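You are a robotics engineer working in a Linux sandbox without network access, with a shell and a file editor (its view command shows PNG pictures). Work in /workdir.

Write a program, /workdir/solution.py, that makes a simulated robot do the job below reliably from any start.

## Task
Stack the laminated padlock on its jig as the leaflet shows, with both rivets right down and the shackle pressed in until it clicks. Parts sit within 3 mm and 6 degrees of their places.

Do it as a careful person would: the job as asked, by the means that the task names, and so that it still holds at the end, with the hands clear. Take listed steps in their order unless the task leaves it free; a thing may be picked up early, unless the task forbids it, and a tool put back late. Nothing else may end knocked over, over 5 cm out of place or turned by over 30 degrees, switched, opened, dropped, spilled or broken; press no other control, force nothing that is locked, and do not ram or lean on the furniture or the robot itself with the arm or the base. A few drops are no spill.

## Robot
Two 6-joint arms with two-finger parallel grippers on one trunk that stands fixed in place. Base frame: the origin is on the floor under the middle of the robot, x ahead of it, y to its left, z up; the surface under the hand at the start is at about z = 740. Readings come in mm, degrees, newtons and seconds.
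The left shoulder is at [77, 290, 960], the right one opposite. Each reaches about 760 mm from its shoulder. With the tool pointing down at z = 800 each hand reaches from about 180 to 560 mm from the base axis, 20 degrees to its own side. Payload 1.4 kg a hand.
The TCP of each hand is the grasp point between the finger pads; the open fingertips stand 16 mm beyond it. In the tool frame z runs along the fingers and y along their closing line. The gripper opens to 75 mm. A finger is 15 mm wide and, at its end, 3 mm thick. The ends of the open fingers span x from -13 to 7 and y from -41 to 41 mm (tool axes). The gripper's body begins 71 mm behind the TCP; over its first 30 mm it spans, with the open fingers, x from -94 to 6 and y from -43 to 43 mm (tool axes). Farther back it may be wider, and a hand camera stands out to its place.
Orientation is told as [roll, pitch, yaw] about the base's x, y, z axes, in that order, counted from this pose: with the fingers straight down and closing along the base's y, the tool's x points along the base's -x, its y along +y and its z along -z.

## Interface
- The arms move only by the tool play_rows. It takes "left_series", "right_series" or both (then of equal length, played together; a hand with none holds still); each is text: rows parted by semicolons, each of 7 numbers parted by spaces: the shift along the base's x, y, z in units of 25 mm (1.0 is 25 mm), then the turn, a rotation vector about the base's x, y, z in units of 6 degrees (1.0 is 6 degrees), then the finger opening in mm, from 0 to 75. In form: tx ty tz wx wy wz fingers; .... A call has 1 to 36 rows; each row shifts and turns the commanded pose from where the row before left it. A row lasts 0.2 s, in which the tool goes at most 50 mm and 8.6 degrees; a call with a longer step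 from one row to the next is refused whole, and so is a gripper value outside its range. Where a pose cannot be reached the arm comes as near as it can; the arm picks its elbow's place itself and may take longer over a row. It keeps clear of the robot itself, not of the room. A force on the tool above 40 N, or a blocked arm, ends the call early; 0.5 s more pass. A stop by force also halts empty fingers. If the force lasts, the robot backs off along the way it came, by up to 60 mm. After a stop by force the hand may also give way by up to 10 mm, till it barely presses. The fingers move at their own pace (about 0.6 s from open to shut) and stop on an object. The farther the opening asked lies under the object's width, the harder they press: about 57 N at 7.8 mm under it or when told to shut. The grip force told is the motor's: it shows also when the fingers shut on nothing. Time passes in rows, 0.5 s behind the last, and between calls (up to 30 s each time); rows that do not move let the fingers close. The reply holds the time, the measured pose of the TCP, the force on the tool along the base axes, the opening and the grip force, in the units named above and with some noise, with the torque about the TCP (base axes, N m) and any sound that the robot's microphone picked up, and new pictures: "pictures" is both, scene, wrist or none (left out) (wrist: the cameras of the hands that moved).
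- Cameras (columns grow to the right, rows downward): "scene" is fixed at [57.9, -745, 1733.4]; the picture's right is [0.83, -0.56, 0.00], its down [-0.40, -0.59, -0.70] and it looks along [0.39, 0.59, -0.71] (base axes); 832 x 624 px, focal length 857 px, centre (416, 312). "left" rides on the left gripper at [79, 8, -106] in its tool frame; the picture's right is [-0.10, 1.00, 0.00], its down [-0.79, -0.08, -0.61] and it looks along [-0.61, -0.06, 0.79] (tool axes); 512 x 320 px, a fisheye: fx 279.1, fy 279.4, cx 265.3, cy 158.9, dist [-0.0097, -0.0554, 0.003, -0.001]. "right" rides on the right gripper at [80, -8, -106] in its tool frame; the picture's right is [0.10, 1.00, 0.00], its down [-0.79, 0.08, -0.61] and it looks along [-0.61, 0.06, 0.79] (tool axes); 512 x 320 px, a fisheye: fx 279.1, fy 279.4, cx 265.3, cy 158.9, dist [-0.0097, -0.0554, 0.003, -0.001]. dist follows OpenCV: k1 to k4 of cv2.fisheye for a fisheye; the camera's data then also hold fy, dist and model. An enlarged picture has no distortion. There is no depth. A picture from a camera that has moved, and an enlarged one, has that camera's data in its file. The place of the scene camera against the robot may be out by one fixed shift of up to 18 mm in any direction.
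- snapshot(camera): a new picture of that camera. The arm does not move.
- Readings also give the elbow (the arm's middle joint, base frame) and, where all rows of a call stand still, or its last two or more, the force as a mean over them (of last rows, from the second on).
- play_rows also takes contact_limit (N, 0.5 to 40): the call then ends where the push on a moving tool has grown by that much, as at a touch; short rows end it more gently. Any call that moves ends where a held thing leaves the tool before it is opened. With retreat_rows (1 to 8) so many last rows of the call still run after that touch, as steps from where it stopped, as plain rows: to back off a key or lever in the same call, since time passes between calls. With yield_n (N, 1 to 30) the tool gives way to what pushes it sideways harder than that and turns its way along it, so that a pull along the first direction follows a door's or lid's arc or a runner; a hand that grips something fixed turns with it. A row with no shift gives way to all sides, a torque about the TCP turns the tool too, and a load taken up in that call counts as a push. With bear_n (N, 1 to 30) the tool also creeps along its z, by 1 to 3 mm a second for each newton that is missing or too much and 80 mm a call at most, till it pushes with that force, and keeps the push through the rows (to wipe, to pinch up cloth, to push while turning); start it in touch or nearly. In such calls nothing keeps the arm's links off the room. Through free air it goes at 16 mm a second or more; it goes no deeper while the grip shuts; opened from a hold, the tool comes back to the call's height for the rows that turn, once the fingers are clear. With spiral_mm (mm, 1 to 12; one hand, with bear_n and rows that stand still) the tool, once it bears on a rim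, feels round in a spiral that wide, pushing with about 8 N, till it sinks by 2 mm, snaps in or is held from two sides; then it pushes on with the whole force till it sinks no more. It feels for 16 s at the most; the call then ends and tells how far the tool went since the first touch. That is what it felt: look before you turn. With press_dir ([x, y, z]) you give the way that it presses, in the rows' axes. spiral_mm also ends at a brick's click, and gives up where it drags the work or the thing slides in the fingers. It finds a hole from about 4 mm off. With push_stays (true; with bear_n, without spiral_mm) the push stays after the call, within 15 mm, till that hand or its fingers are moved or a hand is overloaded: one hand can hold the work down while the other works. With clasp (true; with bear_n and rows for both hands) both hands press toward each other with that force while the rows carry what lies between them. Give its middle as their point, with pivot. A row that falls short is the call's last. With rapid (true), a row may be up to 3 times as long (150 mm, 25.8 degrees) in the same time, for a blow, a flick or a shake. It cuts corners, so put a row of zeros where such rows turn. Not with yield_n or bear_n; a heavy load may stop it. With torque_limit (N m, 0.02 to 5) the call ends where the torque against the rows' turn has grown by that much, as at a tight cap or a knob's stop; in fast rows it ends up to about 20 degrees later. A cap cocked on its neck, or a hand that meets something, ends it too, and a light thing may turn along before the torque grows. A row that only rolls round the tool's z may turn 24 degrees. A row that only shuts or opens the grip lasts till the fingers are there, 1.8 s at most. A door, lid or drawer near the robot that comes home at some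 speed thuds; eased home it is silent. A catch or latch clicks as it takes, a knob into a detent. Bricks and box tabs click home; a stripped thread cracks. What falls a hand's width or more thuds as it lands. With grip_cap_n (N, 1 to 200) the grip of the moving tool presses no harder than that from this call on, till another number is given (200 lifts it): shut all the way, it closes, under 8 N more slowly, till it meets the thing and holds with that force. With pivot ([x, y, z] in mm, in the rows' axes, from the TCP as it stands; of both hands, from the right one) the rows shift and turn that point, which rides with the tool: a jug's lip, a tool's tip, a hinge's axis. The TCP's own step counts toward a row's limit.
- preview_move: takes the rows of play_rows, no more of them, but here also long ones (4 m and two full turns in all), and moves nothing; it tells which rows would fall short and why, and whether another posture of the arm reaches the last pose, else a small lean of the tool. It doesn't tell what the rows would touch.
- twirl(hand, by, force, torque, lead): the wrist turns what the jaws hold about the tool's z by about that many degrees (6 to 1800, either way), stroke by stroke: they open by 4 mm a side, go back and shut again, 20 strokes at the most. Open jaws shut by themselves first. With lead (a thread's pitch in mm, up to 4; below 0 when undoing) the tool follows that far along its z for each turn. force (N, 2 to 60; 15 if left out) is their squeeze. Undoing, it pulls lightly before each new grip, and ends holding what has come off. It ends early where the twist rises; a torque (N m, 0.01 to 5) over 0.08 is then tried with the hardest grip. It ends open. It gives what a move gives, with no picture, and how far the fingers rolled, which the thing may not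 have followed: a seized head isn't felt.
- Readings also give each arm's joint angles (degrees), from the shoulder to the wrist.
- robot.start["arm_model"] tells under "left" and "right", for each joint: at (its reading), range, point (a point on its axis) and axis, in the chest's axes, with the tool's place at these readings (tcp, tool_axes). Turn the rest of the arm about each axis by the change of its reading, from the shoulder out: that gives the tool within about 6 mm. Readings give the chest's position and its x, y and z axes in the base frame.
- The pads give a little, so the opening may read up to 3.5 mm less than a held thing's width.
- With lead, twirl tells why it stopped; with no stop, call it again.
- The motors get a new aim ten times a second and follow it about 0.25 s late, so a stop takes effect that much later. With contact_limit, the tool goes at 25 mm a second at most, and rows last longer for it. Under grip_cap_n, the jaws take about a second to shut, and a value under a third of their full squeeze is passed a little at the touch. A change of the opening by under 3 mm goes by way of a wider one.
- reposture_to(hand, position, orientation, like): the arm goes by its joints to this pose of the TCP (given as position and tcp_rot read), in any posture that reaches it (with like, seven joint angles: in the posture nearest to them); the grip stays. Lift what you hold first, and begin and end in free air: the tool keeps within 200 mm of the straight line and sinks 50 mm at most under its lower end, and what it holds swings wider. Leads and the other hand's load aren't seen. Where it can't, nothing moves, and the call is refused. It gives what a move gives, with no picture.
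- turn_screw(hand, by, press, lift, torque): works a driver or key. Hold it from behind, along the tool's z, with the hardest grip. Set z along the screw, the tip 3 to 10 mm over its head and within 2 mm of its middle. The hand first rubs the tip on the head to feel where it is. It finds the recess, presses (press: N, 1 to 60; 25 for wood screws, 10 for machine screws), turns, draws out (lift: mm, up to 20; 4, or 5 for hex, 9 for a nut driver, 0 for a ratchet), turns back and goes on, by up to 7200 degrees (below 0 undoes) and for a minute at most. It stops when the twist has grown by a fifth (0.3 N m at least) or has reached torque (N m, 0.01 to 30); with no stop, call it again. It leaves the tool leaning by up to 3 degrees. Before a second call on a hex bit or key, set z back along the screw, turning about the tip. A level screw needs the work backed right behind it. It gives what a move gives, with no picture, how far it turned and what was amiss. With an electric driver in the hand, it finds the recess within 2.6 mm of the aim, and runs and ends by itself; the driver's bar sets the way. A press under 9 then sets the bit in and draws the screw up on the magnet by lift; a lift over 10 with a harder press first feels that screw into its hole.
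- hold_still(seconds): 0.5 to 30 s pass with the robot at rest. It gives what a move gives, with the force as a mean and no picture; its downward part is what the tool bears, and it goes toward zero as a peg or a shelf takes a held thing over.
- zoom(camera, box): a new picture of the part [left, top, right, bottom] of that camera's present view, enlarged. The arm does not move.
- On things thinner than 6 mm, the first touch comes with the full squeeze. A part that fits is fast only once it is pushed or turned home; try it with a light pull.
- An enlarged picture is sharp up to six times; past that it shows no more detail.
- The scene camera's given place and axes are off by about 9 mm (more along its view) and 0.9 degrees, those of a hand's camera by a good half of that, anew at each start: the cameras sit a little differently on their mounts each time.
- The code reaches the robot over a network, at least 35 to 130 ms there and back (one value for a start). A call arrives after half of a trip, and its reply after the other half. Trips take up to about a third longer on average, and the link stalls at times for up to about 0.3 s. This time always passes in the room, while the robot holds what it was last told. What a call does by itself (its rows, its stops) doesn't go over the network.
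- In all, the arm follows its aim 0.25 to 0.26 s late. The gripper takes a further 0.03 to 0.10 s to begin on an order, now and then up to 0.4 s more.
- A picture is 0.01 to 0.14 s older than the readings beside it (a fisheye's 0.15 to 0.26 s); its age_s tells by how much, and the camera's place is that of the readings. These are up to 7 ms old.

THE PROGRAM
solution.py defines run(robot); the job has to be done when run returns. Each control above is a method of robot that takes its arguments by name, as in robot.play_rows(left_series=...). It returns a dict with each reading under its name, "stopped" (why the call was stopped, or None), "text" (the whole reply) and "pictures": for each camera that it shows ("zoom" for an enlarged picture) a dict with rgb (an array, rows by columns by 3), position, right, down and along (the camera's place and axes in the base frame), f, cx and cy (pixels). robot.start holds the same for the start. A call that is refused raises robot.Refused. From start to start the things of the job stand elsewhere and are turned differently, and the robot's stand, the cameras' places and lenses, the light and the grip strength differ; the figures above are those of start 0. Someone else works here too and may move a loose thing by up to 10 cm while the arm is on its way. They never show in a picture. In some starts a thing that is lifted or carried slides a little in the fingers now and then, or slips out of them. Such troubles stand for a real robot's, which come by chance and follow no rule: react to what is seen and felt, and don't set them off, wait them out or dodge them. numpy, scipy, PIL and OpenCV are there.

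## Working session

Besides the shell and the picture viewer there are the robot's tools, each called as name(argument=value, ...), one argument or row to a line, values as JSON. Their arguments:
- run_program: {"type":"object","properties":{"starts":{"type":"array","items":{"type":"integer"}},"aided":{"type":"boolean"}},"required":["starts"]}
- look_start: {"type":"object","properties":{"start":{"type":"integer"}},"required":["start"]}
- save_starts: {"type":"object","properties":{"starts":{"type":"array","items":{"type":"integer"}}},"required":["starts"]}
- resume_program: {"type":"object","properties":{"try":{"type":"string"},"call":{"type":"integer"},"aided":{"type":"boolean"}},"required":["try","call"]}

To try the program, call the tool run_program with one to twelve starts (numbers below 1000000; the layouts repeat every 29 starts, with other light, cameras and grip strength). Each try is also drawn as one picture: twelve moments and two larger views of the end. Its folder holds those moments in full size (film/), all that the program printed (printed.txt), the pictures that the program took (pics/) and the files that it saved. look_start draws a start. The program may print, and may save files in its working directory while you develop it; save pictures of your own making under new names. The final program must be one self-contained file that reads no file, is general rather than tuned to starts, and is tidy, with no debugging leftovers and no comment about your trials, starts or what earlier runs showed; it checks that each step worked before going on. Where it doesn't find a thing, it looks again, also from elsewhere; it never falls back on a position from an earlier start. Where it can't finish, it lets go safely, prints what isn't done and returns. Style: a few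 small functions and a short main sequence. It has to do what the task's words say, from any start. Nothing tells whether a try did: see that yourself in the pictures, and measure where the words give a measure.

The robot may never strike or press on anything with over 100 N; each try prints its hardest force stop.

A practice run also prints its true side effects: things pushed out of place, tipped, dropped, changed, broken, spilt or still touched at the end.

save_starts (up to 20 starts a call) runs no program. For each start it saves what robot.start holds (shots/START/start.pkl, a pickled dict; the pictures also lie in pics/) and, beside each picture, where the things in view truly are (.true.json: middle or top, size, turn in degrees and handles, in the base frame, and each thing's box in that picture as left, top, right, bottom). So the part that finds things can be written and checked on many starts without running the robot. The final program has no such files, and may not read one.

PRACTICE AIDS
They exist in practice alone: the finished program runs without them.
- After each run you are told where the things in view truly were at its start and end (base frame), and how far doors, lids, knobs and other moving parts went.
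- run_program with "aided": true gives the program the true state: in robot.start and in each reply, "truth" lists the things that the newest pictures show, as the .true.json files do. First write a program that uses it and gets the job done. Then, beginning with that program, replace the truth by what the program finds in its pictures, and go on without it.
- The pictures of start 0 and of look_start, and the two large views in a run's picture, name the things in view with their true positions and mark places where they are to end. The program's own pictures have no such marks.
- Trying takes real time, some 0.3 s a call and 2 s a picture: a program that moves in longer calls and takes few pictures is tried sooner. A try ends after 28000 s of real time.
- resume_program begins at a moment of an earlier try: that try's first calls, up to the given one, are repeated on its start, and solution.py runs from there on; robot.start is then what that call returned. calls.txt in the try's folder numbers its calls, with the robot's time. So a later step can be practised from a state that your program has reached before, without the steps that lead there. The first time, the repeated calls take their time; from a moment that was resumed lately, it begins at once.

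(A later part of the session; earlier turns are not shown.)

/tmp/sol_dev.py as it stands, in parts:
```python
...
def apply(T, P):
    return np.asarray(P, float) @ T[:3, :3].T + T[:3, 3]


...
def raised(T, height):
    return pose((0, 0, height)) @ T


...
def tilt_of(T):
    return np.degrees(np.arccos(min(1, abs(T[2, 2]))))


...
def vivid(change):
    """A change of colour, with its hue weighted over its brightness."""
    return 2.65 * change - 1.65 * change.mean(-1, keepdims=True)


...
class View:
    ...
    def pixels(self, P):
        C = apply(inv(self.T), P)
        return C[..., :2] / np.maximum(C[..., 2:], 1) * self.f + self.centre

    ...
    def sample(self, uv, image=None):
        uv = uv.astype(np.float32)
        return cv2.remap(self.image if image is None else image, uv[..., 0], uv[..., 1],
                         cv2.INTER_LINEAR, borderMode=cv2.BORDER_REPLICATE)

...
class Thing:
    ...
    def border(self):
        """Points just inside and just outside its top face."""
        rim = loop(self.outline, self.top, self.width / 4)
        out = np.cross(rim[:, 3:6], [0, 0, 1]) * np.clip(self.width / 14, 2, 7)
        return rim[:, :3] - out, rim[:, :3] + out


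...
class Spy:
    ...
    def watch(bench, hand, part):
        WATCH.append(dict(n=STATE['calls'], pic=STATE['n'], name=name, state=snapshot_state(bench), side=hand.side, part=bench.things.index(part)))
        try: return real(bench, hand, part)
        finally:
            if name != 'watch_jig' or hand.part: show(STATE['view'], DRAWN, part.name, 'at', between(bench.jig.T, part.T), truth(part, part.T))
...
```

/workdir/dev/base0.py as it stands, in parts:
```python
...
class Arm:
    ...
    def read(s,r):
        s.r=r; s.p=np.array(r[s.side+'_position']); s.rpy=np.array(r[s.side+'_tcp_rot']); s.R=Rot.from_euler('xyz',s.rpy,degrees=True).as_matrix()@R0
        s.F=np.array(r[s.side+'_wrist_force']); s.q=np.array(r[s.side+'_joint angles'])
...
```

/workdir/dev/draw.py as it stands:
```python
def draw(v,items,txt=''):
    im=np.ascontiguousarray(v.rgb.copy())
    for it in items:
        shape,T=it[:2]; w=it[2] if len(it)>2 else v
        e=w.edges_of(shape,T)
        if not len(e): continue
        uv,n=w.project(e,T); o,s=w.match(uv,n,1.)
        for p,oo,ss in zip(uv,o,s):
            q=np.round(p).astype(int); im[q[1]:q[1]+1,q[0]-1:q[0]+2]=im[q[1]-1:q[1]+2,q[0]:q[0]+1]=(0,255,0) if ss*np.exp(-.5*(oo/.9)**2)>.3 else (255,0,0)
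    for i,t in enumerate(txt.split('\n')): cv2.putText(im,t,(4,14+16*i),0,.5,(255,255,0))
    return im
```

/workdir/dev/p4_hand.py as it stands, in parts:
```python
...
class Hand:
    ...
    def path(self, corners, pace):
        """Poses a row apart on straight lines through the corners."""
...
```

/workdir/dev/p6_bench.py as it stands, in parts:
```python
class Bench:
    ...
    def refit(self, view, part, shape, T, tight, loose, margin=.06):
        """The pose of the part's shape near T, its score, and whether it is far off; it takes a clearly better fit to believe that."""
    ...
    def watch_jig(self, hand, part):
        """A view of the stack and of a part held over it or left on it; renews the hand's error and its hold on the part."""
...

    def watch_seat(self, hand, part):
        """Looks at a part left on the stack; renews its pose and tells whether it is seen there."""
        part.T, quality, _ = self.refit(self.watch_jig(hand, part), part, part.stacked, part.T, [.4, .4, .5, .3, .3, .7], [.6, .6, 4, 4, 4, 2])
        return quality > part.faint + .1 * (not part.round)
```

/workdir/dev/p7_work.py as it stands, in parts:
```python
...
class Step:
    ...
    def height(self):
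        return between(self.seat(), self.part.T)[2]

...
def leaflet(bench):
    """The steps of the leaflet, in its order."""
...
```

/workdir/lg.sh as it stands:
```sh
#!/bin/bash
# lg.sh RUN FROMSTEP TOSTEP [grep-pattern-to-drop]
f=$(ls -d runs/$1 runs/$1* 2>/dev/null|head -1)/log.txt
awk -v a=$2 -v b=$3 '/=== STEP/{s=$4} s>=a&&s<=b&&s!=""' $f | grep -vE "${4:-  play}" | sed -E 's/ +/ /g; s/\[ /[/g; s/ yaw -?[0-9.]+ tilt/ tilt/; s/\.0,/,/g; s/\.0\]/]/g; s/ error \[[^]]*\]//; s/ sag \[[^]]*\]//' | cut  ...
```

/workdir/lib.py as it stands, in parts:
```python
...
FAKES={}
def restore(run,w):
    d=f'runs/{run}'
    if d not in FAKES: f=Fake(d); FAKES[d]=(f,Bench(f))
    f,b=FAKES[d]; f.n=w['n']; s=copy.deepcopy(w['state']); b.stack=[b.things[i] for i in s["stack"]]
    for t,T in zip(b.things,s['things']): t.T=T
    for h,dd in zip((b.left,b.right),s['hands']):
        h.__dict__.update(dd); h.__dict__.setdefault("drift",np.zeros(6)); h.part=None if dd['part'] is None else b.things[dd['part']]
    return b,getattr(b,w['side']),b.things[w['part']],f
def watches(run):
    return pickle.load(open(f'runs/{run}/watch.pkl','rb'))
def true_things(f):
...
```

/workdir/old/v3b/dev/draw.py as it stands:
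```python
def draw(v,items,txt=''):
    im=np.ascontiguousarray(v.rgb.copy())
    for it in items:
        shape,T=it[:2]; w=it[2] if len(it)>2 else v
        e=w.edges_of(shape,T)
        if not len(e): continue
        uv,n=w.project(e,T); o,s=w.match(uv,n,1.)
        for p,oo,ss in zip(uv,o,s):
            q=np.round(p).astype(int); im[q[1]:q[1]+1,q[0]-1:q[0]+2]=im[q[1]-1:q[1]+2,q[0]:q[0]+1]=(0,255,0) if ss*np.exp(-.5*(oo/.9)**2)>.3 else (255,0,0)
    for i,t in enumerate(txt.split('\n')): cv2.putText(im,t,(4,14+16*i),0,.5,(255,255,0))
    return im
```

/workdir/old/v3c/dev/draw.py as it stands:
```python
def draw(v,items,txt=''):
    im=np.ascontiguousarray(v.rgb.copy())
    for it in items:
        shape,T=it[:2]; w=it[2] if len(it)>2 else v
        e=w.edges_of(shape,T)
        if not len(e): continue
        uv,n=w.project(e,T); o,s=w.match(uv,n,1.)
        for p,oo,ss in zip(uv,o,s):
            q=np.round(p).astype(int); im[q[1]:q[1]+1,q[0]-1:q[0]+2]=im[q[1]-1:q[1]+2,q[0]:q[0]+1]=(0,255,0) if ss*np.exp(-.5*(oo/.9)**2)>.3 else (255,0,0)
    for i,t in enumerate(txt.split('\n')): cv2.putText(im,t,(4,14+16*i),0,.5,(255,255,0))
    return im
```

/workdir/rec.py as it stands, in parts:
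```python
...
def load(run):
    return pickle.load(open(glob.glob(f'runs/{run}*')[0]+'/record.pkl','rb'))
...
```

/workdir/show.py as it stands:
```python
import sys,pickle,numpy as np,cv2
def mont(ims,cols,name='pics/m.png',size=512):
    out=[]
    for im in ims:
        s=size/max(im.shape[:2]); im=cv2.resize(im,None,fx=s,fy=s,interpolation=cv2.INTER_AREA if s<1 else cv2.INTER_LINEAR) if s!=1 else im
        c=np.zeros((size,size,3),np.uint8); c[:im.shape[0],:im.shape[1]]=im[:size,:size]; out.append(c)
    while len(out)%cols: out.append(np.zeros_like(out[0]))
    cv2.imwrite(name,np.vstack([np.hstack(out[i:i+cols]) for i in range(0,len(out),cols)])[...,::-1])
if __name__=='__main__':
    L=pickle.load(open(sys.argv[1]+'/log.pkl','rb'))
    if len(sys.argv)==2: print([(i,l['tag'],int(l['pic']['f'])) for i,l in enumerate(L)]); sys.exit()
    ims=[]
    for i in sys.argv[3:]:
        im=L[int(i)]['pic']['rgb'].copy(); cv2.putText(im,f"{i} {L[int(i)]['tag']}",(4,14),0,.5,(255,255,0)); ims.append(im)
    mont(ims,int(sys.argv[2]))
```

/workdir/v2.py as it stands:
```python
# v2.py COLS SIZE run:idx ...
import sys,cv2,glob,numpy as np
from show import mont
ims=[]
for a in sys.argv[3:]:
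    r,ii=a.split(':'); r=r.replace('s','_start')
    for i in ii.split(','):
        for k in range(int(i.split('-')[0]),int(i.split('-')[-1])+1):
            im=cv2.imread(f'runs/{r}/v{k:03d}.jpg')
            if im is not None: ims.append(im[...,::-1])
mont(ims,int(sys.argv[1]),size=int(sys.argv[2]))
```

run_program(
  starts=[31,29,2,8,14,17],
  aided=true,
)

```text
start 31: the program ran to its end; ended at 1450 s after 992 calls; force stops 0; side effects: none; picture: runs/030_start31/film.png
truly, at the start (base frame, mm): keyhole plate middle [462.0, 70.0, 760.0], turned -90.0 degrees; core plate middle [462.0, 163.0, 760.0], turned -88.0 degrees; core plate middle [591.0, 84.0, 760.0], turned -89.0 degrees; core plate middle [526.0, 166.0, 760.0], turned -90.0 degrees; latch plate middle [591.0, 169.0, 760.0], turned -93.0 degrees; shackle plate middle [523.0, 64.0, 760.0], turned -91.0 degrees; lock cylinder middle [518.0, -169.0, 758.0], turned -87.0 degrees; locking bar middle [492.0, -205.0, 750.0], turned -82.0 degrees; rivet middle [476.0, -255.0, 765.0], turned -90.0 degrees; rivet middle [524.0, -255.0, 765.0], turned -90.0 degrees; shackle middle [562.0, -184.0, 780.0], turned -90.0 degrees; lock case middle [458.0, -384.0, 761.0], turned -86.0 degrees; dead bolt middle [536.0, -374.0, 757.0], turned -90.0 degrees; cover plate middle [608.0, -384.0, 759.0], turned -90.0 degrees; bolt keep middle [536.0, -458.0, 758.0], turned -90.0 degrees
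truly, at the end (base frame, mm): keyhole plate middle [506.0, -47.0, 758.0], turned -90.0 degrees; core plate middle [506.0, -47.0, 763.0], turned -90.0 degrees; core plate middle [506.0, -47.0, 773.0], turned -90.0 degrees; core plate middle [506.0, -47.0, 768.0], turned -90.0 degrees; latch plate middle [506.0, -47.0, 778.0], turned -90.0 degrees; shackle plate middle [506.0, -47.0, 783.0], turned -90.0 degrees; locking bar middle [506.0, -47.0, 778.0], turned -91.0 degrees; shackle middle [562.0, -184.0, 780.0], turned -90.0 degrees; lock case middle [458.0, -384.0, 761.0], turned -86.0 degrees; dead bolt middle [536.0, -374.0, 757.0], turned -90.0 degrees; bolt keep middle [536.0, -458.0, 758.0], turned -90.0 degrees; cover plate middle [608.0, -384.0, 759.0], turned -90.0 degrees
Trying again: dropped on purpose.
Trying again: dropped on purpose.
Trying again: dropped on purpose.
Trying again: the rivet is not right down.
Trying again: the rivet was not gripped.
Stopped: the rivet is not found. Not fitted: rivet, shackle

start 29: the program ran to its end; ended at 1716 s after 1216 calls; force stops 0; side effects: none; picture: runs/030_start29/film.png
truly, at the start (base frame, mm): keyhole plate middle [462.0, 70.0, 760.0], turned -90.0 degrees; core plate middle [462.0, 166.0, 760.0], turned -90.0 degrees; core plate middle [590.0, 70.0, 760.0], turned -90.0 degrees; core plate middle [526.0, 166.0, 760.0], turned -90.0 degrees; latch plate middle [590.0, 166.0, 760.0], turned -90.0 degrees; shackle plate middle [526.0, 70.0, 760.0], turned -90.0 degrees; lock cylinder middle [521.0, -189.0, 758.0], turned -115.0 degrees; locking bar middle [478.0, -208.0, 760.0], turned -86.0 degrees; rivet middle [476.0, -255.0, 765.0], turned -90.0 degrees; rivet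 middle [524.0, -255.0, 765.0], turned -90.0 degrees; shackle middle [562.0, -184.0, 780.0], turned -90.0 degrees; lock case middle [458.0, -384.0, 761.0], turned -86.0 degrees; dead bolt middle [536.0, -374.0, 757.0], turned -90.0 degrees; cover plate middle [608.0, -384.0, 759.0], turned -90.0 degrees
truly, at the end (base frame, mm): keyhole plate middle [506.0, -47.0, 758.0], turned -91.0 degrees; core plate middle [506.0, -47.0, 763.0], turned -91.0 degrees; core plate middle [506.0, -47.0, 773.0], turned -91.0 degrees; core plate middle [506.0, -47.0, 768.0], turned -91.0 degrees; latch plate middle [505.0, -47.0, 778.0], turned -90.0 degrees; shackle plate middle [505.0, -47.0, 783.0], turned -90.0 degrees; locking bar middle [505.0, -47.0, 778.0], turned -90.0 degrees; rivet middle [496.0, -22.0, 773.0], turned 165.0 degrees; rivet middle [515.0, -72.0, 773.0], turned -92.0 degrees; shackle middle [678.0, 30.0, 745.0], turned 133.0 degrees; lock case middle [458.0, -384.0, 761.0], turned -86.0 degrees; dead bolt middle [536.0, -374.0, 757.0], turned -90.0 degrees; bolt keep middle [536.0, -458.0, 758.0], turned -90.0 degrees; cover plate middle [608.0, -384.0, 759.0], turned -90.0 degrees
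Trying again: dropped on purpose.
Trying again: the lock cylinder was not gripped.
Trying again: dropped on purpose.
Trying again: dropped on purpose.
Trying again: dropped on purpose.
Trying again: stopped in row 2 (right hand): the held thing left the tool; the commanded pose is now the measured one.
Stopped: the shackle is not found. Not fitted: shackle

start 2: the program ran to its end; ended at 1013 s after 709 calls; force stops 0; side effects: none; picture: runs/030_start2/film.png
truly, at the start (base frame, mm): keyhole plate middle [462.0, 70.0, 760.0], turned -90.0 degrees; core plate middle [462.0, 163.0, 760.0], turned -88.0 degrees; core plate middle [591.0, 84.0, 760.0], turned -89.0 degrees; core plate middle [526.0, 166.0, 760.0], turned -90.0 degrees; latch plate middle [591.0, 169.0, 760.0], turned -93.0 degrees; shackle plate middle [523.0, 64.0, 760.0], turned -91.0 degrees; lock cylinder middle [518.0, -169.0, 758.0], turned -87.0 degrees; locking bar middle [492.0, -205.0, 750.0], turned -82.0 degrees; rivet middle [476.0, -255.0, 765.0], turned -90.0 degrees; rivet middle [524.0, -255.0, 765.0], turned -90.0 degrees; shackle middle [562.0, -184.0, 780.0], turned -90.0 degrees; lock case middle [458.0, -384.0, 761.0], turned -86.0 degrees; dead bolt middle [536.0, -374.0, 757.0], turned -90.0 degrees
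truly, at the end (base frame, mm): keyhole plate middle [507.0, -47.0, 758.0], turned -90.0 degrees; core plate middle [506.0, -47.0, 763.0], turned -90.0 degrees; core plate middle [506.0, -47.0, 768.0], turned -90.0 degrees; core plate middle [506.0, -47.0, 773.0], turned -90.0 degrees; latch plate middle [506.0, -47.0, 778.0], turned -90.0 degrees; shackle plate middle [506.0, -47.0, 784.0], turned -90.0 degrees; locking bar middle [506.0, -47.0, 778.0], turned -90.0 degrees; rivet middle [497.0, -22.0, 773.0], turned -62.0 degrees; rivet middle [516.0, -72.0, 773.0], turned -89.0 degrees; shackle middle [506.0, -47.0, 793.0], turned -90.0 degrees; lock case middle [458.0, -384.0, 761.0], turned -86.0 degrees; dead bolt middle [536.0, -374.0, 757.0], turned -90.0 degrees; bolt keep middle [536.0, -458.0, 758.0], turned -90.0 degrees; cover plate middle [608.0, -384.0, 759.0], turned -90.0 degrees
Trying again: dropped on purpose.
Trying again: the lock cylinder is not seen where it was.
Trying again: the lock cylinder is not seen where it was.
Trying again: dropped on purpose.
Trying again: dropped on purpose.
Trying again: dropped on purpose.

start 8: the program ran to its end; ended at 2908 s after 1454 calls; force stops 0; side effects: none; picture: runs/030_start8/film.png
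truly, at the start (base frame, mm): keyhole plate middle [462.0, 70.0, 760.0], turned -90.0 degrees; core plate middle [462.0, 166.0, 760.0], turned -90.0 degrees; core plate middle [590.0, 70.0, 760.0], turned -90.0 degrees; core plate middle [526.0, 166.0, 760.0], turned -90.0 degrees; latch plate middle [590.0, 166.0, 760.0], turned -90.0 degrees; shackle plate middle [526.0, 70.0, 760.0], turned -90.0 degrees; lock cylinder middle [516.0, -198.0, 758.0], turned -110.0 degrees; locking bar middle [473.0, -164.0, 750.0], turned -83.0 degrees; rivet middle [476.0, -255.0, 765.0], turned -90.0 degrees; rivet middle [524.0, -255.0, 765.0], turned -90.0 degrees; shackle middle [562.0, -184.0, 780.0], turned -90.0 degrees; lock case middle [458.0, -384.0, 761.0], turned -86.0 degrees; dead bolt middle [536.0, -374.0, 757.0], turned -90.0 degrees
truly, at the end (base frame, mm): keyhole plate middle [506.0, -47.0, 758.0], turned -90.0 degrees; core plate middle [506.0, -47.0, 763.0], turned -90.0 degrees; core plate middle [506.0, -47.0, 773.0], turned -90.0 degrees; core plate middle [506.0, -47.0, 768.0], turned -90.0 degrees; latch plate middle [505.0, -47.0, 778.0], turned -90.0 degrees; shackle plate middle [506.0, -47.0, 783.0], turned -90.0 degrees; lock cylinder middle [506.0, -48.0, 771.0], turned -144.0 degrees; locking bar middle [505.0, -48.0, 778.0], turned -89.0 degrees; rivet middle [482.0, -162.0, 765.0], turned -90.0 degrees; rivet middle [524.0, -255.0, 765.0], turned -90.0 degrees; shackle middle [562.0, -184.0, 780.0], turned -90.0 degrees; lock case middle [458.0, -384.0, 761.0], turned -86.0 degrees; dead bolt middle [536.0, -374.0, 757.0], turned -90.0 degrees; bolt keep middle [536.0, -458.0, 758.0], turned -90.0 degrees; cover plate middle [608.0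, -384.0, 759.0], turned -90.0 degrees
Trying again: dropped on purpose.
Trying again: the locking bar is not seen where it was.
Trying again: dropped on purpose.
Trying again: dropped on purpose.
Trying again: the rivet is not seen where it was.
Trying again: the rivet is not seen where it was.
Trying again: the rivet is not seen where it was.
Trying again: the rivet is not seen where it was.
Trying again: the rivet is not seen where it was.
Trying again: the rivet is not seen where it was.
Trying again: the rivet is not seen where it was.
Trying again: the rivet is not seen where it was.
Trying again: the rivet is not seen where it was.
Trying again: the rivet is not seen where it was.
Trying again: the rivet is not seen where it was.
Stopped: the rivet could not be fitted. Not fitted: rivet, rivet, shackle

start 14: the program ran to its end; ended at 920 s after 692 calls; force stops 0; side effects: none; picture: runs/030_start14/film.png
truly, at the start (base frame, mm): keyhole plate middle [465.0, 66.0, 760.0], turned -83.0 degrees; core plate middle [461.0, 158.0, 760.0], turned -90.0 degrees; core plate middle [590.0, 70.0, 760.0], turned -90.0 degrees; core plate middle [526.0, 166.0, 760.0], turned -90.0 degrees; latch plate middle [590.0, 166.0, 760.0], turned -90.0 degrees; shackle plate middle [526.0, 70.0, 760.0], turned -90.0 degrees; lock cylinder middle [511.0, -212.0, 758.0], turned -122.0 degrees; locking bar middle [489.0, -164.0, 750.0], turned -82.0 degrees; rivet middle [476.0, -255.0, 765.0], turned -90.0 degrees; rivet middle [524.0, -255.0, 765.0], turned -90.0 degrees; shackle middle [562.0, -184.0, 780.0], turned -90.0 degrees; lock case middle [458.0, -384.0, 761.0], turned -86.0 degrees; dead bolt middle [536.0, -374.0, 757.0], turned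 -90.0 degrees; bolt keep middle [536.0, -458.0, 758.0], turned -90.0 degrees; cover plate middle [608.0, -384.0, 759.0], turned -90.0 degrees
truly, at the end (base frame, mm): keyhole plate middle [506.0, -47.0, 758.0], turned -90.0 degrees; core plate middle [506.0, -47.0, 763.0], turned -90.0 degrees; core plate middle [506.0, -47.0, 773.0], turned -90.0 degrees; core plate middle [506.0, -47.0, 768.0], turned -90.0 degrees; latch plate middle [506.0, -47.0, 778.0], turned -90.0 degrees; shackle plate middle [506.0, -47.0, 783.0], turned -90.0 degrees; lock cylinder middle [506.0, -47.0, 771.0], turned 91.0 degrees; locking bar middle [506.0, -47.0, 778.0], turned -90.0 degrees; shackle middle [549.0, -150.0, 764.0], turned 40.0 degrees; lock case middle [458.0, -384.0, 761.0], turned -86.0 degrees; dead bolt middle [536.0, -374.0, 757.0], turned -90.0 degrees; bolt keep middle [536.0, -458.0, 758.0], turned -90.0 degrees; cover plate middle [608.0, -384.0, 759.0], turned -90.0 degrees
Trying again: dropped on purpose.
Trying again: dropped on purpose.
Trying again: dropped on purpose.
Trying again: dropped on purpose.
Trying again: the right arm fell short.
Trying again: the right arm fell short.
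Trying again: the right arm fell short.
Trying again: the right arm fell short.
Trying again: the right arm fell short.
Trying again: the right arm fell short.
Trying again: the right arm fell short.
Trying again: the right arm fell short.
Trying again: the right arm fell short.
Trying again: the right arm fell short.
Trying again: the right arm fell short.
Stopped: the shackle could not be fitted. Not fitted: shackle

start 17: the program ran to its end; ended at 1620 s after 1143 calls; force stops 0; side effects: none; picture: runs/030_start17/film.png
truly, at the start (base frame, mm): keyhole plate middle [463.0, 74.0, 760.0], turned -89.0 degrees; core plate middle [463.0, 161.0, 760.0], turned -89.0 degrees; core plate middle [590.0, 70.0, 760.0], turned -90.0 degrees; core plate middle [524.0, 166.0, 760.0], turned -82.0 degrees; latch plate middle [590.0, 166.0, 760.0], turned -90.0 degrees; shackle plate middle [526.0, 70.0, 760.0], turned -90.0 degrees; lock cylinder middle [504.0, -157.0, 758.0], turned -95.0 degrees; locking bar middle [562.0, -241.0, 750.0], turned -114.0 degrees; rivet middle [476.0, -255.0, 765.0], turned -90.0 degrees; rivet middle [524.0, -255.0, 765.0], turned -90.0 degrees; shackle middle [562.0, -184.0, 780.0], turned -90.0 degrees; lock case middle [458.0, -384.0, 761.0], turned -86.0 degrees; dead bolt middle [536.0, -374.0, 757.0], turned -90.0 degrees
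truly, at the end (base frame, mm): keyhole plate middle [506.0, -47.0, 758.0], turned -90.0 degrees; core plate middle [506.0, -47.0, 763.0], turned -90.0 degrees; core plate middle [506.0, -47.0, 773.0], turned -90.0 degrees; core plate middle [506.0, -47.0, 768.0], turned -90.0 degrees; latch plate middle [506.0, -47.0, 778.0], turned -90.0 degrees; shackle plate middle [506.0, -47.0, 784.0], turned -90.0 degrees; lock cylinder middle [506.0, -47.0, 771.0], turned -96.0 degrees; locking bar middle [506.0, -47.0, 778.0], turned -90.0 degrees; rivet middle [496.0, -22.0, 773.0], turned 124.0 degrees; rivet middle [515.0, -72.0, 773.0], turned -86.0 degrees; shackle middle [506.0, -47.0, 793.0], turned -89.0 degrees; lock case middle [458.0, -384.0, 761.0], turned -86.0 degrees; dead bolt middle [536.0, -374.0, 757.0], turned -90.0 degrees; bolt keep middle [536.0, -458.0, 758.0], turned -90.0 degrees; cover plate middle [608.0, -384.0, 759.0], turned -90.0 degrees
Trying again: stopped in row 14 (left hand): the held thing left the tool; the commanded pose is now the measured one.
Trying again: dropped on purpose.
Trying again: the lock cylinder is not seen where it was.
Trying again: the lock cylinder is not seen where it was.
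Trying again: dropped on purpose.
Trying again: dropped on purpose.
Trying again: dropped on purpose.
```

```bash
cd /workdir; ./lg.sh 030_start31 8 9 '  play| settle| locate|overlook|sightings|scrutinise| refit| at \[| feed [0-9]*[1-9] ' | head -44 | cut -c1-140
```

```text
[415] === STEP 8 cpu 131 t 548.5 514.0
[415] plan rivet right direct cost 0.5 own lean 25 tool [25.00 0.01 -0.63] open 19.2 foot 29.0
[427] gripped 6.6 [0.06 -0.02 0.18 -0.19 -0.80 -0.06]
[432] SABOTAGE rivet
[432] TROUBLE dropped on purpose
[439] PIC 148 rivet 0.05 [467.58 -252.42 764.97] tilt 1 TRUE [524, -255, 765] tilt 0 z [748, 782]
[440] PIC 149 rivet 0.43 [482.50 -195.74 751.25] tilt 86 TRUE [490, -198, 751] tilt 86 z [744, 758]
[441] PIC 150 rivet 0.26 [482.13 -195.60 751.25] tilt 86 TRUE [490, -198, 751] tilt 86 z [744, 758]
[442] PIC 151 rivet 0.26 [536.05 -129.58 744.65] tilt 86 TRUE [490, -198, 751] tilt 86 z [744, 758]
[445] PIC 153 rivet 0.05 [467.83 -252.63 764.99] tilt 0 TRUE [524, -255, 765] tilt 0 z [748, 782]
[446] PIC 154 rivet 0.46 [480.27 -196.64 754.22] tilt 82 TRUE [490, -198, 751] tilt 86 z [744, 758]
[447] PIC 155 rivet 0.15 [530.08 -250.23 751.24] tilt 86 TRUE [524, -255, 765] tilt 0 z [748, 782]
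[448] PIC 156 rivet 0.11 [523.32 -259.98 751.25] tilt 86 TRUE [524, -255, 765] tilt 0 z [748, 782]
[451] PIC 158 rivet 0.04 [467.78 -252.69 765.01] tilt 0 TRUE [524, -255, 765] tilt 0 z [748, 782]
[452] PIC 159 rivet 0.42 [482.42 -195.95 751.25] tilt 86 TRUE [490, -198, 751] tilt 86 z [744, 758]
[453] PIC 160 rivet 0.24 [479.31 -193.65 756.97] tilt 61 TRUE [490, -198, 751] tilt 86 z [744, 758]
[454] PIC 161 rivet 0.20 [487.16 -222.28 751.25] tilt 86 TRUE [490, -198, 751] tilt 86 z [744, 758]
[457] PIC 163 rivet 0.04 [468.01 -252.46 765.02] tilt 0 TRUE [524, -255, 765] tilt 0 z [748, 782]
[458] PIC 164 rivet 0.43 [482.40 -195.70 751.25] tilt 86 TRUE [490, -198, 751] tilt 86 z [744, 758]
[459] PIC 165 rivet 0.30 [456.61 -128.67 744.65] tilt 86 TRUE [490, -198, 751] tilt 86 z [744, 758]
[460] PIC 166 rivet 0.12 [530.35 -249.24 751.25] tilt 86 TRUE [524, -255, 765] tilt 0 z [748, 782]
[463] PIC 168 rivet 0.08 [466.08 -252.19 764.88] tilt 3 TRUE [524, -255, 765] tilt 0 z [748, 782]
[464] PIC 169 rivet 0.41 [482.31 -195.72 751.25] tilt 86 TRUE [490, -198, 751] tilt 86 z [744, 758]
[465] PIC 170 rivet 0.20 [529.54 -129.00 744.65] tilt 86 TRUE [490, -198, 751] tilt 86 z [744, 758]
[466] PIC 171 rivet 0.09 [517.69 -254.80 763.65] tilt 86 TRUE [524, -255, 765] tilt 0 z [748, 782]
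[469] PIC 173 rivet 0.11 [464.71 -251.70 764.78] tilt 6 TRUE [524, -255, 765] tilt 0 z [748, 782]
[470] PIC 174 rivet 0.47 [481.15 -195.76 753.32] tilt 77 TRUE [490, -198, 751] tilt 86 z [744, 758]
[471] PIC 175 rivet 0.32 [499.72 -129.26 744.65] tilt 86 TRUE [490, -198, 751] tilt 86 z [744, 758]
[472] PIC 176 rivet 0.34 [492.98 -129.19 744.65] tilt 86 TRUE [490, -198, 751] tilt 86 z [744, 758]
[475] PIC 178 rivet 0.11 [465.49 -253.21 764.85] tilt 4 TRUE [524, -255, 765] tilt 0 z [748, 782]
[476] PIC 179 rivet 0.44 [482.34 -195.77 751.25] tilt 86 TRUE [490, -198, 751] tilt 86 z [744, 758]
[477] PIC 180 rivet 0.18 [513.33 -262.94 765.45] tilt 86 TRUE [524, -255, 765] tilt 0 z [748, 782]
[478] PIC 181 rivet 0.13 [509.71 -250.07 751.25] tilt 86 TRUE [524, -255, 765] tilt 0 z [748, 782]
[481] PIC 183 rivet 0.11 [465.77 -251.06 764.80] tilt 4 TRUE [524, -255, 765] tilt 0 z [748, 782]
[482] PIC 184 rivet 0.46 [482.17 -195.85 751.25] tilt 86 TRUE [490, -198, 751] tilt 86 z [744, 758]
[483] PIC 185 rivet 0.16 [496.55 -194.68 756.14] tilt 75 TRUE [490, -198, 751] tilt 86 z [744, 758]
[484] PIC 186 rivet 0.20 [484.54 -218.48 751.25] tilt 86 TRUE [490, -198, 751] tilt 86 z [744, 758]
[487] PIC 188 rivet 0.05 [467.98 -252.56 765.01] tilt 0 TRUE [524, -255, 765] tilt 0 z [748, 782]
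[488] PIC 189 rivet 0.41 [480.48 -196.60 754.52] tilt 81 TRUE [490, -198, 751] tilt 86 z [744, 758]
[489] PIC 190 rivet 0.18 [491.71 -223.08 751.25] tilt 86 TRUE [524, -255, 765] tilt 0 z [748, 782]
[490] PIC 191 rivet 0.21 [532.68 -128.82 744.65] tilt 86 TRUE [490, -198, 751] tilt 86 z [744, 758]
[494] PIC 193 rivet 0.47 [482.12 -195.58 751.25] tilt 86 TRUE [490, -198, 751] tilt 86 z [744, 758]
[495] PIC 194 rivet 0.32 [518.51 -129.82 744.65] tilt 86 TRUE [490, -198, 751] tilt 86 z [744, 758]
[496] PIC 195 rivet 0.28 [510.41 -129.72 744.65] tilt 86 TRUE [490, -198, 751] tilt 86 z [744, 758]
```

```bash
cd /workdir && ./lg.sh 030_start31 8 9 '  play| settle| locate|overlook|sightings|scrutinise| refit| at \[| feed [0-9]*[1-9] |PIC' | head -30 | cut -c1-140; grep -n "STEP 9" runs/030_start31/log.txt; ./lg.sh 030_start31 9 9 '  play| settle| locate|overlook|sightings|scrutinise| feed' | grep PIC | head -40 | cut -c1-130
```

```text
[415] === STEP 8 cpu 131 t 548.5 514.0
[415] plan rivet right direct cost 0.5 own lean 25 tool [25.00 0.01 -0.63] open 19.2 foot 29.0
[427] gripped 6.6 [0.06 -0.02 0.18 -0.19 -0.80 -0.06]
[432] SABOTAGE rivet
[432] TROUBLE dropped on purpose
[496] plan rivet right rough cost 16.8 own lean 79 tool [15.00 -0.00 -54.49] open 14.2 foot 29.2
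[515] gripped 7.1 [-0.65 0.05 -0.53 0.11 -0.04 -0.03]
[516] lay down rivet cost 8.3 [363.52 -153.54 741.50] [12.00 0.00 100.00] part tilt 89
[533] plan rivet right direct cost 7.4 own lean 54 tool [-35.00 -0.57 100.54] open 19.2 foot 23.6
[551] gripped 6.8 [0.14 -0.90 -1.33 -0.12 -0.47 -0.19]
[556] feed 0 gap 10.3 [-0.06 0.72 -40.33 -0.25 -0.52 0.32] lag [1.39 0.01 6.76]
[575] seated True [-0.06 -0.02 0.88 0.16 -3.22 0.01]
[575] === STEP 9 cpu 263 t 553.8 827.4
[575] plan rivet right direct cost 0.1 own lean 20 tool [20.00 0.29 -0.64] open 19.2 foot 29.0
[585] gripped 6.8 [0.30 -0.38 -0.37 -0.03 1.17 0.06]
[589] feed 0 gap 12.6 [0.80 1.90 -42.58 0.08 -0.18 0.10] lag [-0.13 -2.21 3.65]
[605] seated False [-0.13 -0.11 -0.36 0.03 -0.04 0.00]
[607] seated False [-0.02 -0.00 -0.59 -0.13 -0.47 0.01]
[607] TROUBLE the rivet is not right down
[631] plan rivet right direct cost 0.3 own lean 22 tool [25.00 0.37 -0.96] open 19.2 foot 29.1
[645] gripped 0.0 [-3.48 0.53 -3.72 0.11 -0.70 0.40]
[645] TROUBLE the rivet was not gripped
[991] FAILED Traceback (most recent call last):
 File "solution.py", line 1335, in run
 fit_part(bench, step)
 ~~~~~~~~^^^^^^^^^^^^^
 File "solution.py", line 1296, in fit_part
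 recover(bench, bench.hand, step, attempt)
 ~~~~~~~^^^^^^^^^^^^^^^^^^^^^^^^^^^^^^^^^^
 File "solution.py", line 1288, in recover
1081:[575] === STEP 9 cpu 263 t 553.8 827.4
[578] PIC 218 rivet at [18.59 -207.48 -2.56 0.26 0.04 0.03] TRUE [524, -255, 765] tilt 0 z [748, 782]
[581] PIC 219 rivet at [18.62 -207.48 -2.55 0.24 0.03 0.03] TRUE [524, -255, 765] tilt 0 z [748, 782]
[584] PIC 220 rivet at [18.58 -207.52 -2.55 0.22 0.03 0.04] TRUE [524, -255, 765] tilt 0 z [748, 782]
[588] PIC 222 rivet at [9.38 -26.66 63.76 0.02 0.58 -0.46] TRUE [515, -74, 830] tilt 0 z [813, 847]
[594] PIC 223 rivet at [10.28 -25.58 40.15 0.25 0.45 -0.33] TRUE [516, -73, 807] tilt 1 z [790, 823]
[597] PIC 224 rivet at [8.76 -24.25 33.24 -0.07 1.14 -0.17] TRUE [515, -71, 800] tilt 1 z [783, 817]
[605] PIC 225 rivet at [9.58 -24.78 5.84 0.03 -0.04 -0.30] TRUE [515, -72, 773] tilt 0 z [756, 790]
[607] PIC 226 rivet at [9.69 -24.67 5.61 -0.13 -0.47 -0.29] TRUE [515, -72, 773] tilt 0 z [756, 790]
[615] PIC 228 rivet 0.41 [508.72 -69.66 773.53] tilt 1 TRUE [515, -72, 773] tilt 0 z [756, 790]
[616] PIC 229 rivet 0.45 [507.15 -69.73 776.14] tilt 3 TRUE [515, -72, 773] tilt 0 z [756, 790]
[617] PIC 230 rivet 0.07 [507.44 -68.70 787.44] tilt 2 TRUE [515, -72, 773] tilt 0 z [756, 790]
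[618] PIC 231 rivet 0.04 [508.96 -70.11 803.07] tilt 0 TRUE [515, -72, 773] tilt 0 z [756, 790]
[619] PIC 232 rivet 0.33 [444.60 72.47 758.05] tilt 86 TRUE [497, -22, 773] tilt 0 z [756, 790]
[620] PIC 233 rivet 0.37 [442.86 59.12 761.12] tilt 71 TRUE [497, -22, 773] tilt 0 z [756, 790]
[621] PIC 234 rivet 0.37 [475.57 14.17 744.65] tilt 86 TRUE [497, -22, 773] tilt 0 z [756, 790]
[625] PIC 236 rivet 0.46 [508.63 -69.67 773.73] tilt 1 TRUE [515, -72, 773] tilt 0 z [756, 790]
[626] PIC 237 rivet 0.47 [507.13 -70.10 776.04] tilt 3 TRUE [515, -72, 773] tilt 0 z [756, 790]
[627] PIC 238 rivet 0.06 [507.21 -69.11 787.33] tilt 2 TRUE [515, -72, 773] tilt 0 z [756, 790]
[628] PIC 239 rivet 0.04 [508.78 -69.36 803.13] tilt 0 TRUE [515, -72, 773] tilt 0 z [756, 790]
[629] PIC 240 rivet 0.36 [443.93 59.16 758.65] tilt 86 TRUE [497, -22, 773] tilt 0 z [756, 790]
[630] PIC 241 rivet 0.35 [444.26 71.33 758.05] tilt 86 TRUE [497, -22, 773] tilt 0 z [756, 790]
[631] PIC 242 rivet 0.27 [469.55 84.57 751.05] tilt 86 TRUE [497, -22, 773] tilt 0 z [756, 790]
[634] PIC 244 rivet at [7.72 -24.79 8.45 0.37 -2.59 -0.32] TRUE [515, -72, 773] tilt 0 z [756, 790]
[636] PIC 245 rivet at [7.02 -24.81 8.44 0.37 -2.60 -0.33] TRUE [515, -72, 773] tilt 0 z [756, 790]
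[642] PIC 246 rivet at [5.08 -25.72 8.13 -1.21 0.62 -0.57] TRUE [515, -72, 773] tilt 0 z [756, 790]
[644] PIC 247 rivet at [5.50 -25.56 8.14 -1.22 0.63 -0.58] TRUE [515, -72, 773] tilt 0 z [756, 790]
[653] PIC 249 rivet 0.39 [508.92 -69.77 773.68] tilt 0 TRUE [516, -72, 773] tilt 0 z [756, 790]
[654] PIC 250 rivet 0.40 [507.35 -70.32 776.26] tilt 2 TRUE [516, -72, 773] tilt 0 z [756, 790]
[655] PIC 251 rivet 0.03 [508.64 -68.66 793.73] tilt 1 TRUE [516, -72, 773] tilt 0 z [756, 790]
[656] PIC 252 rivet 0.04 [509.02 -69.70 803.68] tilt 0 TRUE [516, -72, 773] tilt 0 z [756, 790]
[657] PIC 253 rivet 0.32 [443.27 58.73 759.05] tilt 86 TRUE [497, -22, 773] tilt 0 z [756, 790]
[658] PIC 254 rivet 0.19 [575.93 -130.40 745.16] tilt 83 TRUE [516, -72, 773] tilt 0 z [756, 790]
[659] PIC 255 rivet 0.30 [443.97 71.76 757.45] tilt 86 TRUE [497, -22, 773] tilt 0 z [756, 790]
[663] PIC 257 rivet 0.35 [509.06 -69.90 773.41] tilt 0 TRUE [516, -72, 773] tilt 0 z [756, 790]
[664] PIC 258 rivet 0.35 [507.47 -69.56 776.05] tilt 2 TRUE [516, -72, 773] tilt 0 z [756, 790]
[665] PIC 259 rivet 0.02 [508.86 -70.76 793.78] tilt 1 TRUE [516, -72, 773] tilt 0 z [756, 790]
[666] PIC 260 rivet 0.03 [509.07 -69.92 804.09] tilt 0 TRUE [516, -72, 773] tilt 0 z [756, 790]
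[667] PIC 261 rivet 0.22 [443.47 61.45 757.85] tilt 86 TRUE [497, -22, 773] tilt 0 z [756, 790]
[668] PIC 262 rivet 0.21 [458.02 -127.65 744.65] tilt 86 TRUE [516, -72, 773] tilt 0 z [756, 790]
[669] PIC 263 rivet 0.20 [577.43 -128.50 744.65] tilt 86 TRUE [516, -72, 773] tilt 0 z [756, 790]
```

```bash
cd /workdir && awk -F'[][]' '$2>=603 && $2<=607' runs/030_start31/log.txt | grep -E 'refit|locate' | sed -E 's/ +/ /g' | cut -c1-170; python v2.py 4 420 030s31:149,174,225,226,228,229,216,217
```

```text
[605] locate 0.65 doubt 2.6 [-1.52 -0.36 -0.22 -0.01 -0.85 0.15] twist -0.014
[605] refit rivet 0.34 [-0.13 -0.11 -0.36 0.03 -0.04 0.00] 0.37 [-0.03 -0.20 -2.01 4.70 -0.81 0.01]
[607] locate 0.61 doubt 3.6 [-0.89 1.76 0.40 -0.08 0.05 0.30] twist -0.014
[607] refit rivet 0.34 [-0.03 -0.07 -0.17 0.02 -0.01 0.00] 0.40 [-0.02 -0.00 -0.59 -0.13 -0.47 0.01]
```

View /workdir/pics/m.png

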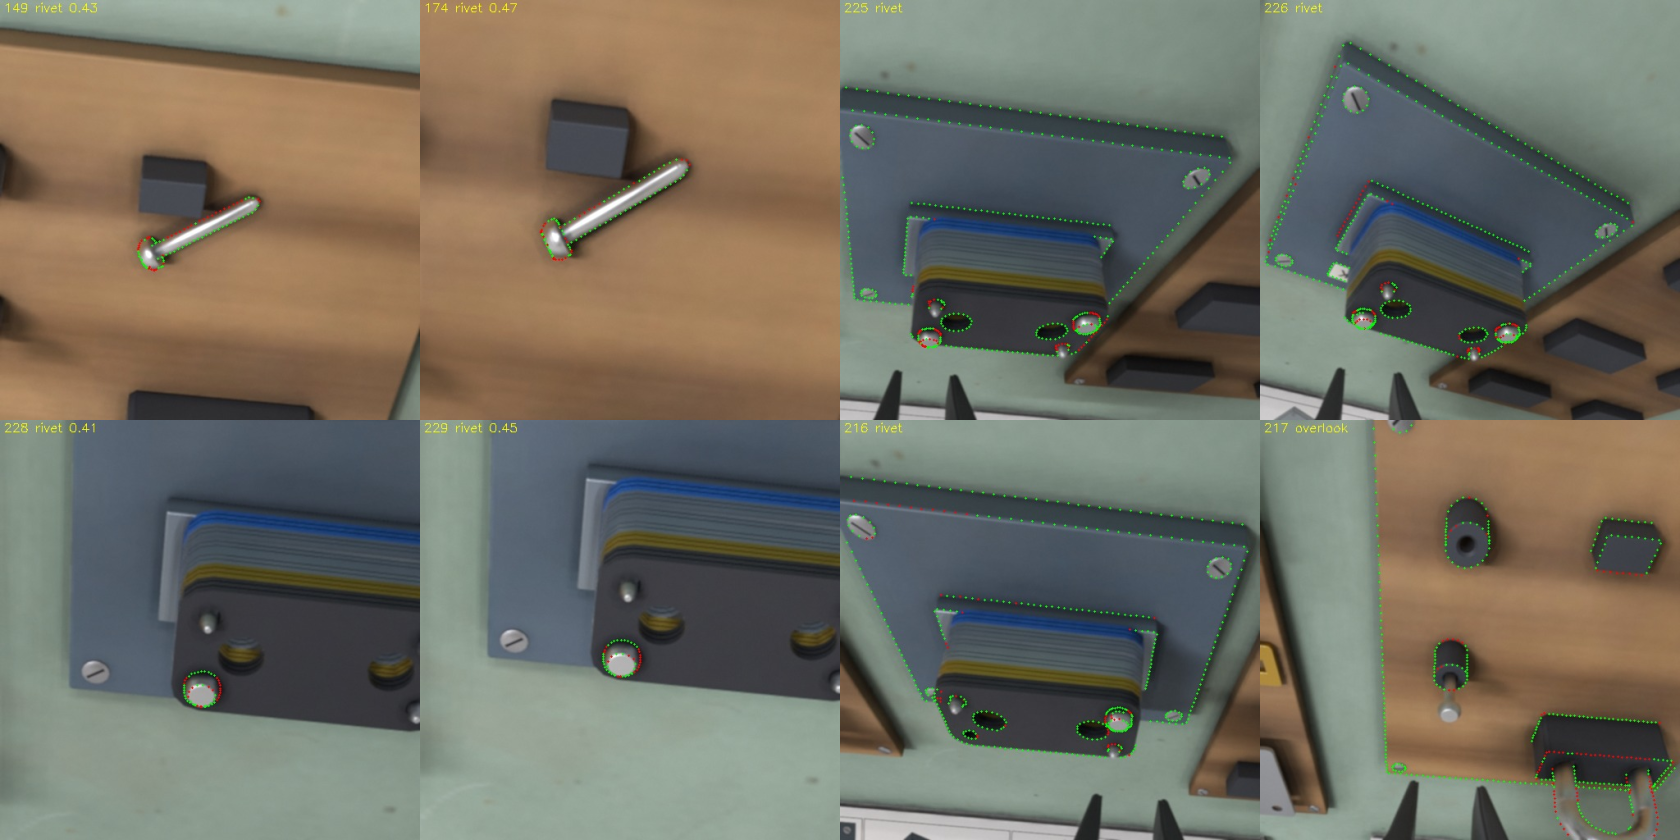

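```bash
cd /workdir && export OMP_NUM_THREADS=1 && cat > t23.py <<'E'
# seat checks: scores with the part present, absent (the next part's seat), and with the hypothesis too low
from lib import *
import collections
out=collections.defaultdict(list)
runs=[os.path.basename(d) for p in sys.argv[2:] for d in sorted(glob.glob(f'runs/{p}*')) if os.path.exists(d+'/watch.pkl')]
for run in runs:
    W=watches(run)
    for w in W:
        if w['name']!='watch_seat': continue
        b,h,p,f=restore(run,w); steps=leaflet(b); k=[s.part for s in steps].index(p)
        if k not in (1,2,5,6,7,8,9,10): continue
        seat=steps[k].seat()
        try: v=b.watch_jig(h,p)
        except Trouble: continue
        b.watch_jig=lambda *a:v
        def ev(st,dz):
            st.part.T=raised(st.seat(),dz); T0=st.part.T
            T,q,far=b.refit(v,st.part,st.part.stacked,T0,[.4,.4,.5,.3,.3,.7],[.6,.6,4,4,4,2]); st.part.T=T
            return q,st.height(),tilt_of(T)
        out[p.name,'present'].append((*ev(steps[k],0),run,w['pic']))
        if k<10 and k!=1 or k==1:
            p.T=seat; b.stack.append(p); st=steps[k+1] if k<10 else None
            if st and st.part.lying or st and st.part.name=='locking bar': out[st.part.name,'absent'].append((*ev(st,0),run,w['pic']))
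        del b.watch_jig
    FAKES.clear()
pickle.dump(dict(out),open(sys.argv[1],'wb'))
E
(python t23.py /tmp/a.pkl 025 026 027 &  python t23.py /tmp/b.pkl 024 028 030; wait) 2>&1 | tail -5; cat > t23b.py <<'E'
import pickle,numpy as np
np.set_printoptions(precision=2,suppress=True,linewidth=200)
A,B=[pickle.load(open(f'/tmp/{x}.pkl','rb')) for x in 'ab']
for k in sorted(set(A)|set(B)):
    r=A.get(k,[])+B.get(k,[]); a=np.array([x[:3] for x in r])
    print(k,len(r),'q',np.percentile(a[:,0],[0,5,25,50,95,100]),'h',np.percentile(a[:,1],[0,5,50,95,100]),'tilt',np.percentile(a[:,2],[50,95,100]))
    if k[1]=='present': print('      ',[(x[3][:3]+x[3][9:],x[4],round(float(x[0]),2)) for x in sorted(r)[:4]])
E
python t23b.py
```

```text
('core plate', 'present') 31 q [0.7  0.72 0.79 0.84 0.89 0.92] h [0.03 0.06 0.22 0.49 0.6 ] tilt [0.05 0.11 0.12]
       [('02731', 66, 0.7), ('03031', 42, 0.72), ('02637', 54, 0.73), ('02831', 42, 0.74)]
('latch plate', 'present') 20 q [0.83 0.85 0.87 0.87 0.88 0.88] h [-0.01  0.04  0.19  0.37  0.37] tilt [0.1  0.21 0.25]
       [('02637', 96, 0.83), ('02635', 126, 0.85), ('02731', 113, 0.86), ('03031', 114, 0.86)]
('lock cylinder', 'absent') 31 q [0.26 0.28 0.3  0.32 0.35 0.37] h [-8.76 -8.7  -8.44 -7.89 -7.79] tilt [1.43 2.36 2.66]
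('lock cylinder', 'present') 34 q [0.31 0.41 0.52 0.56 0.67 0.69] h [-5.75 -5.54 -0.27  0.31  0.73] tilt [0.06 2.56 5.54]
       [('02639', 108, 0.31), ('02639', 107, 0.38), ('02631', 90, 0.43), ('02630', 81, 0.48)]
('locking bar', 'absent') 20 q [0.44 0.45 0.46 0.48 0.57 0.57] h [-0.08 -0.08  1.02  1.58  1.63] tilt [4.16 4.56 4.67]
('locking bar', 'present') 20 q [0.61 0.64 0.68 0.76 0.84 0.87] h [0.24 0.26 0.61 1.2  1.23] tilt [0.09 3.28 3.44]
       [('02731', 155, 0.61), ('03031', 132, 0.64), ('02635', 161, 0.66), ('02734', 111, 0.66)]
('rivet', 'absent') 39 q [0.2  0.2  0.24 0.26 0.37 0.42] h [-8.21 -7.67 -1.95  8.91  9.85] tilt [3.53 6.99 9.34]
('rivet', 'present') 39 q [0.34 0.39 0.53 0.59 0.66 0.69] h [-0.64 -0.63 -0.36  0.24  0.88] tilt [0.09 0.23 3.22]
       [('03031', 225, 0.34), ('03031', 226, 0.34), ('02731', 193, 0.4), ('02734', 148, 0.45)]
('shackle', 'absent') 20 q [0.08 0.08 0.1  0.11 0.16 0.19] h [-2.52 -0.29  0.03  5.73  7.53] tilt [0.03 4.43 4.49]
('shackle', 'present') 17 q [0.58 0.58 0.61 0.65 0.69 0.7 ] h [0.05 0.11 0.28 0.81 0.89] tilt [0.07 0.49 0.62]
       [('02635', 209, 0.58), ('02731', 210, 0.58), ('0288', 251, 0.61), ('0288', 252, 0.61)]
('shackle plate', 'present') 20 q [0.75 0.77 0.8  0.83 0.85 0.86] h [-0.    0.02  0.17  0.31  0.35] tilt [0.1  0.15 0.21]
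       [('02637', 121, 0.75), ('02635', 171, 0.78), ('02731', 164, 0.79), ('03031', 142, 0.8)]
```

```bash
cd /workdir && export OMP_NUM_THREADS=1 && python - <<'E'
s=open('t23.py').read()
s=s.replace("            return q,st.height(),tilt_of(T)","""            sh=np.median(v.sample(v.pixels(apply(T,st.part.border()[0]))[None])[0],0)
            return q,st.height(),norm(vivid(sh-st.guide.colour))-norm(vivid(sh-st.part.colour))""").replace("(1,2,5,6,7,8,9,10)","(1,2,5,6,7,8,9)")
open('t24.py','w').write(s)
E
(python t24.py /tmp/a.pkl 025 026 027 &  python t24.py /tmp/b.pkl 024 028 030; wait) 2>&1 | tail -5; sed -i 's/np.percentile(a\[:,2\],\[50,95,100\])/np.percentile(a[:,2],[0,5,50,95,100])/' t23b.py; python t23b.py | grep -E "^\('(lock|rivet)"
```

```text
('lock cylinder', 'absent') 31 q [0.26 0.28 0.3  0.32 0.35 0.37] h [-8.76 -8.7  -8.44 -7.89 -7.79] tilt [-1.17 -1.02 -0.9  -0.73 -0.66]
('lock cylinder', 'present') 34 q [0.31 0.41 0.52 0.56 0.67 0.69] h [-5.75 -5.54 -0.27  0.31  0.73] tilt [1.14 1.23 1.47 1.67 1.68]
('locking bar', 'absent') 20 q [0.44 0.45 0.46 0.48 0.57 0.57] h [-0.08 -0.08  1.02  1.58  1.63] tilt [-0.23 -0.19 -0.15 -0.06  0.01]
('locking bar', 'present') 20 q [0.61 0.64 0.68 0.76 0.84 0.87] h [0.24 0.26 0.61 1.2  1.23] tilt [0.26 0.27 0.38 0.44 0.45]
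('rivet', 'absent') 39 q [0.2  0.2  0.24 0.26 0.37 0.42] h [-8.21 -7.67 -1.95  8.91  9.85] tilt [-1.33 -1.33 -1.07 -0.31  0.  ]
('rivet', 'present') 39 q [0.34 0.39 0.53 0.59 0.66 0.69] h [-0.64 -0.63 -0.36  0.24  0.88] tilt [1.06 1.22 1.32 1.33 1.33]
```

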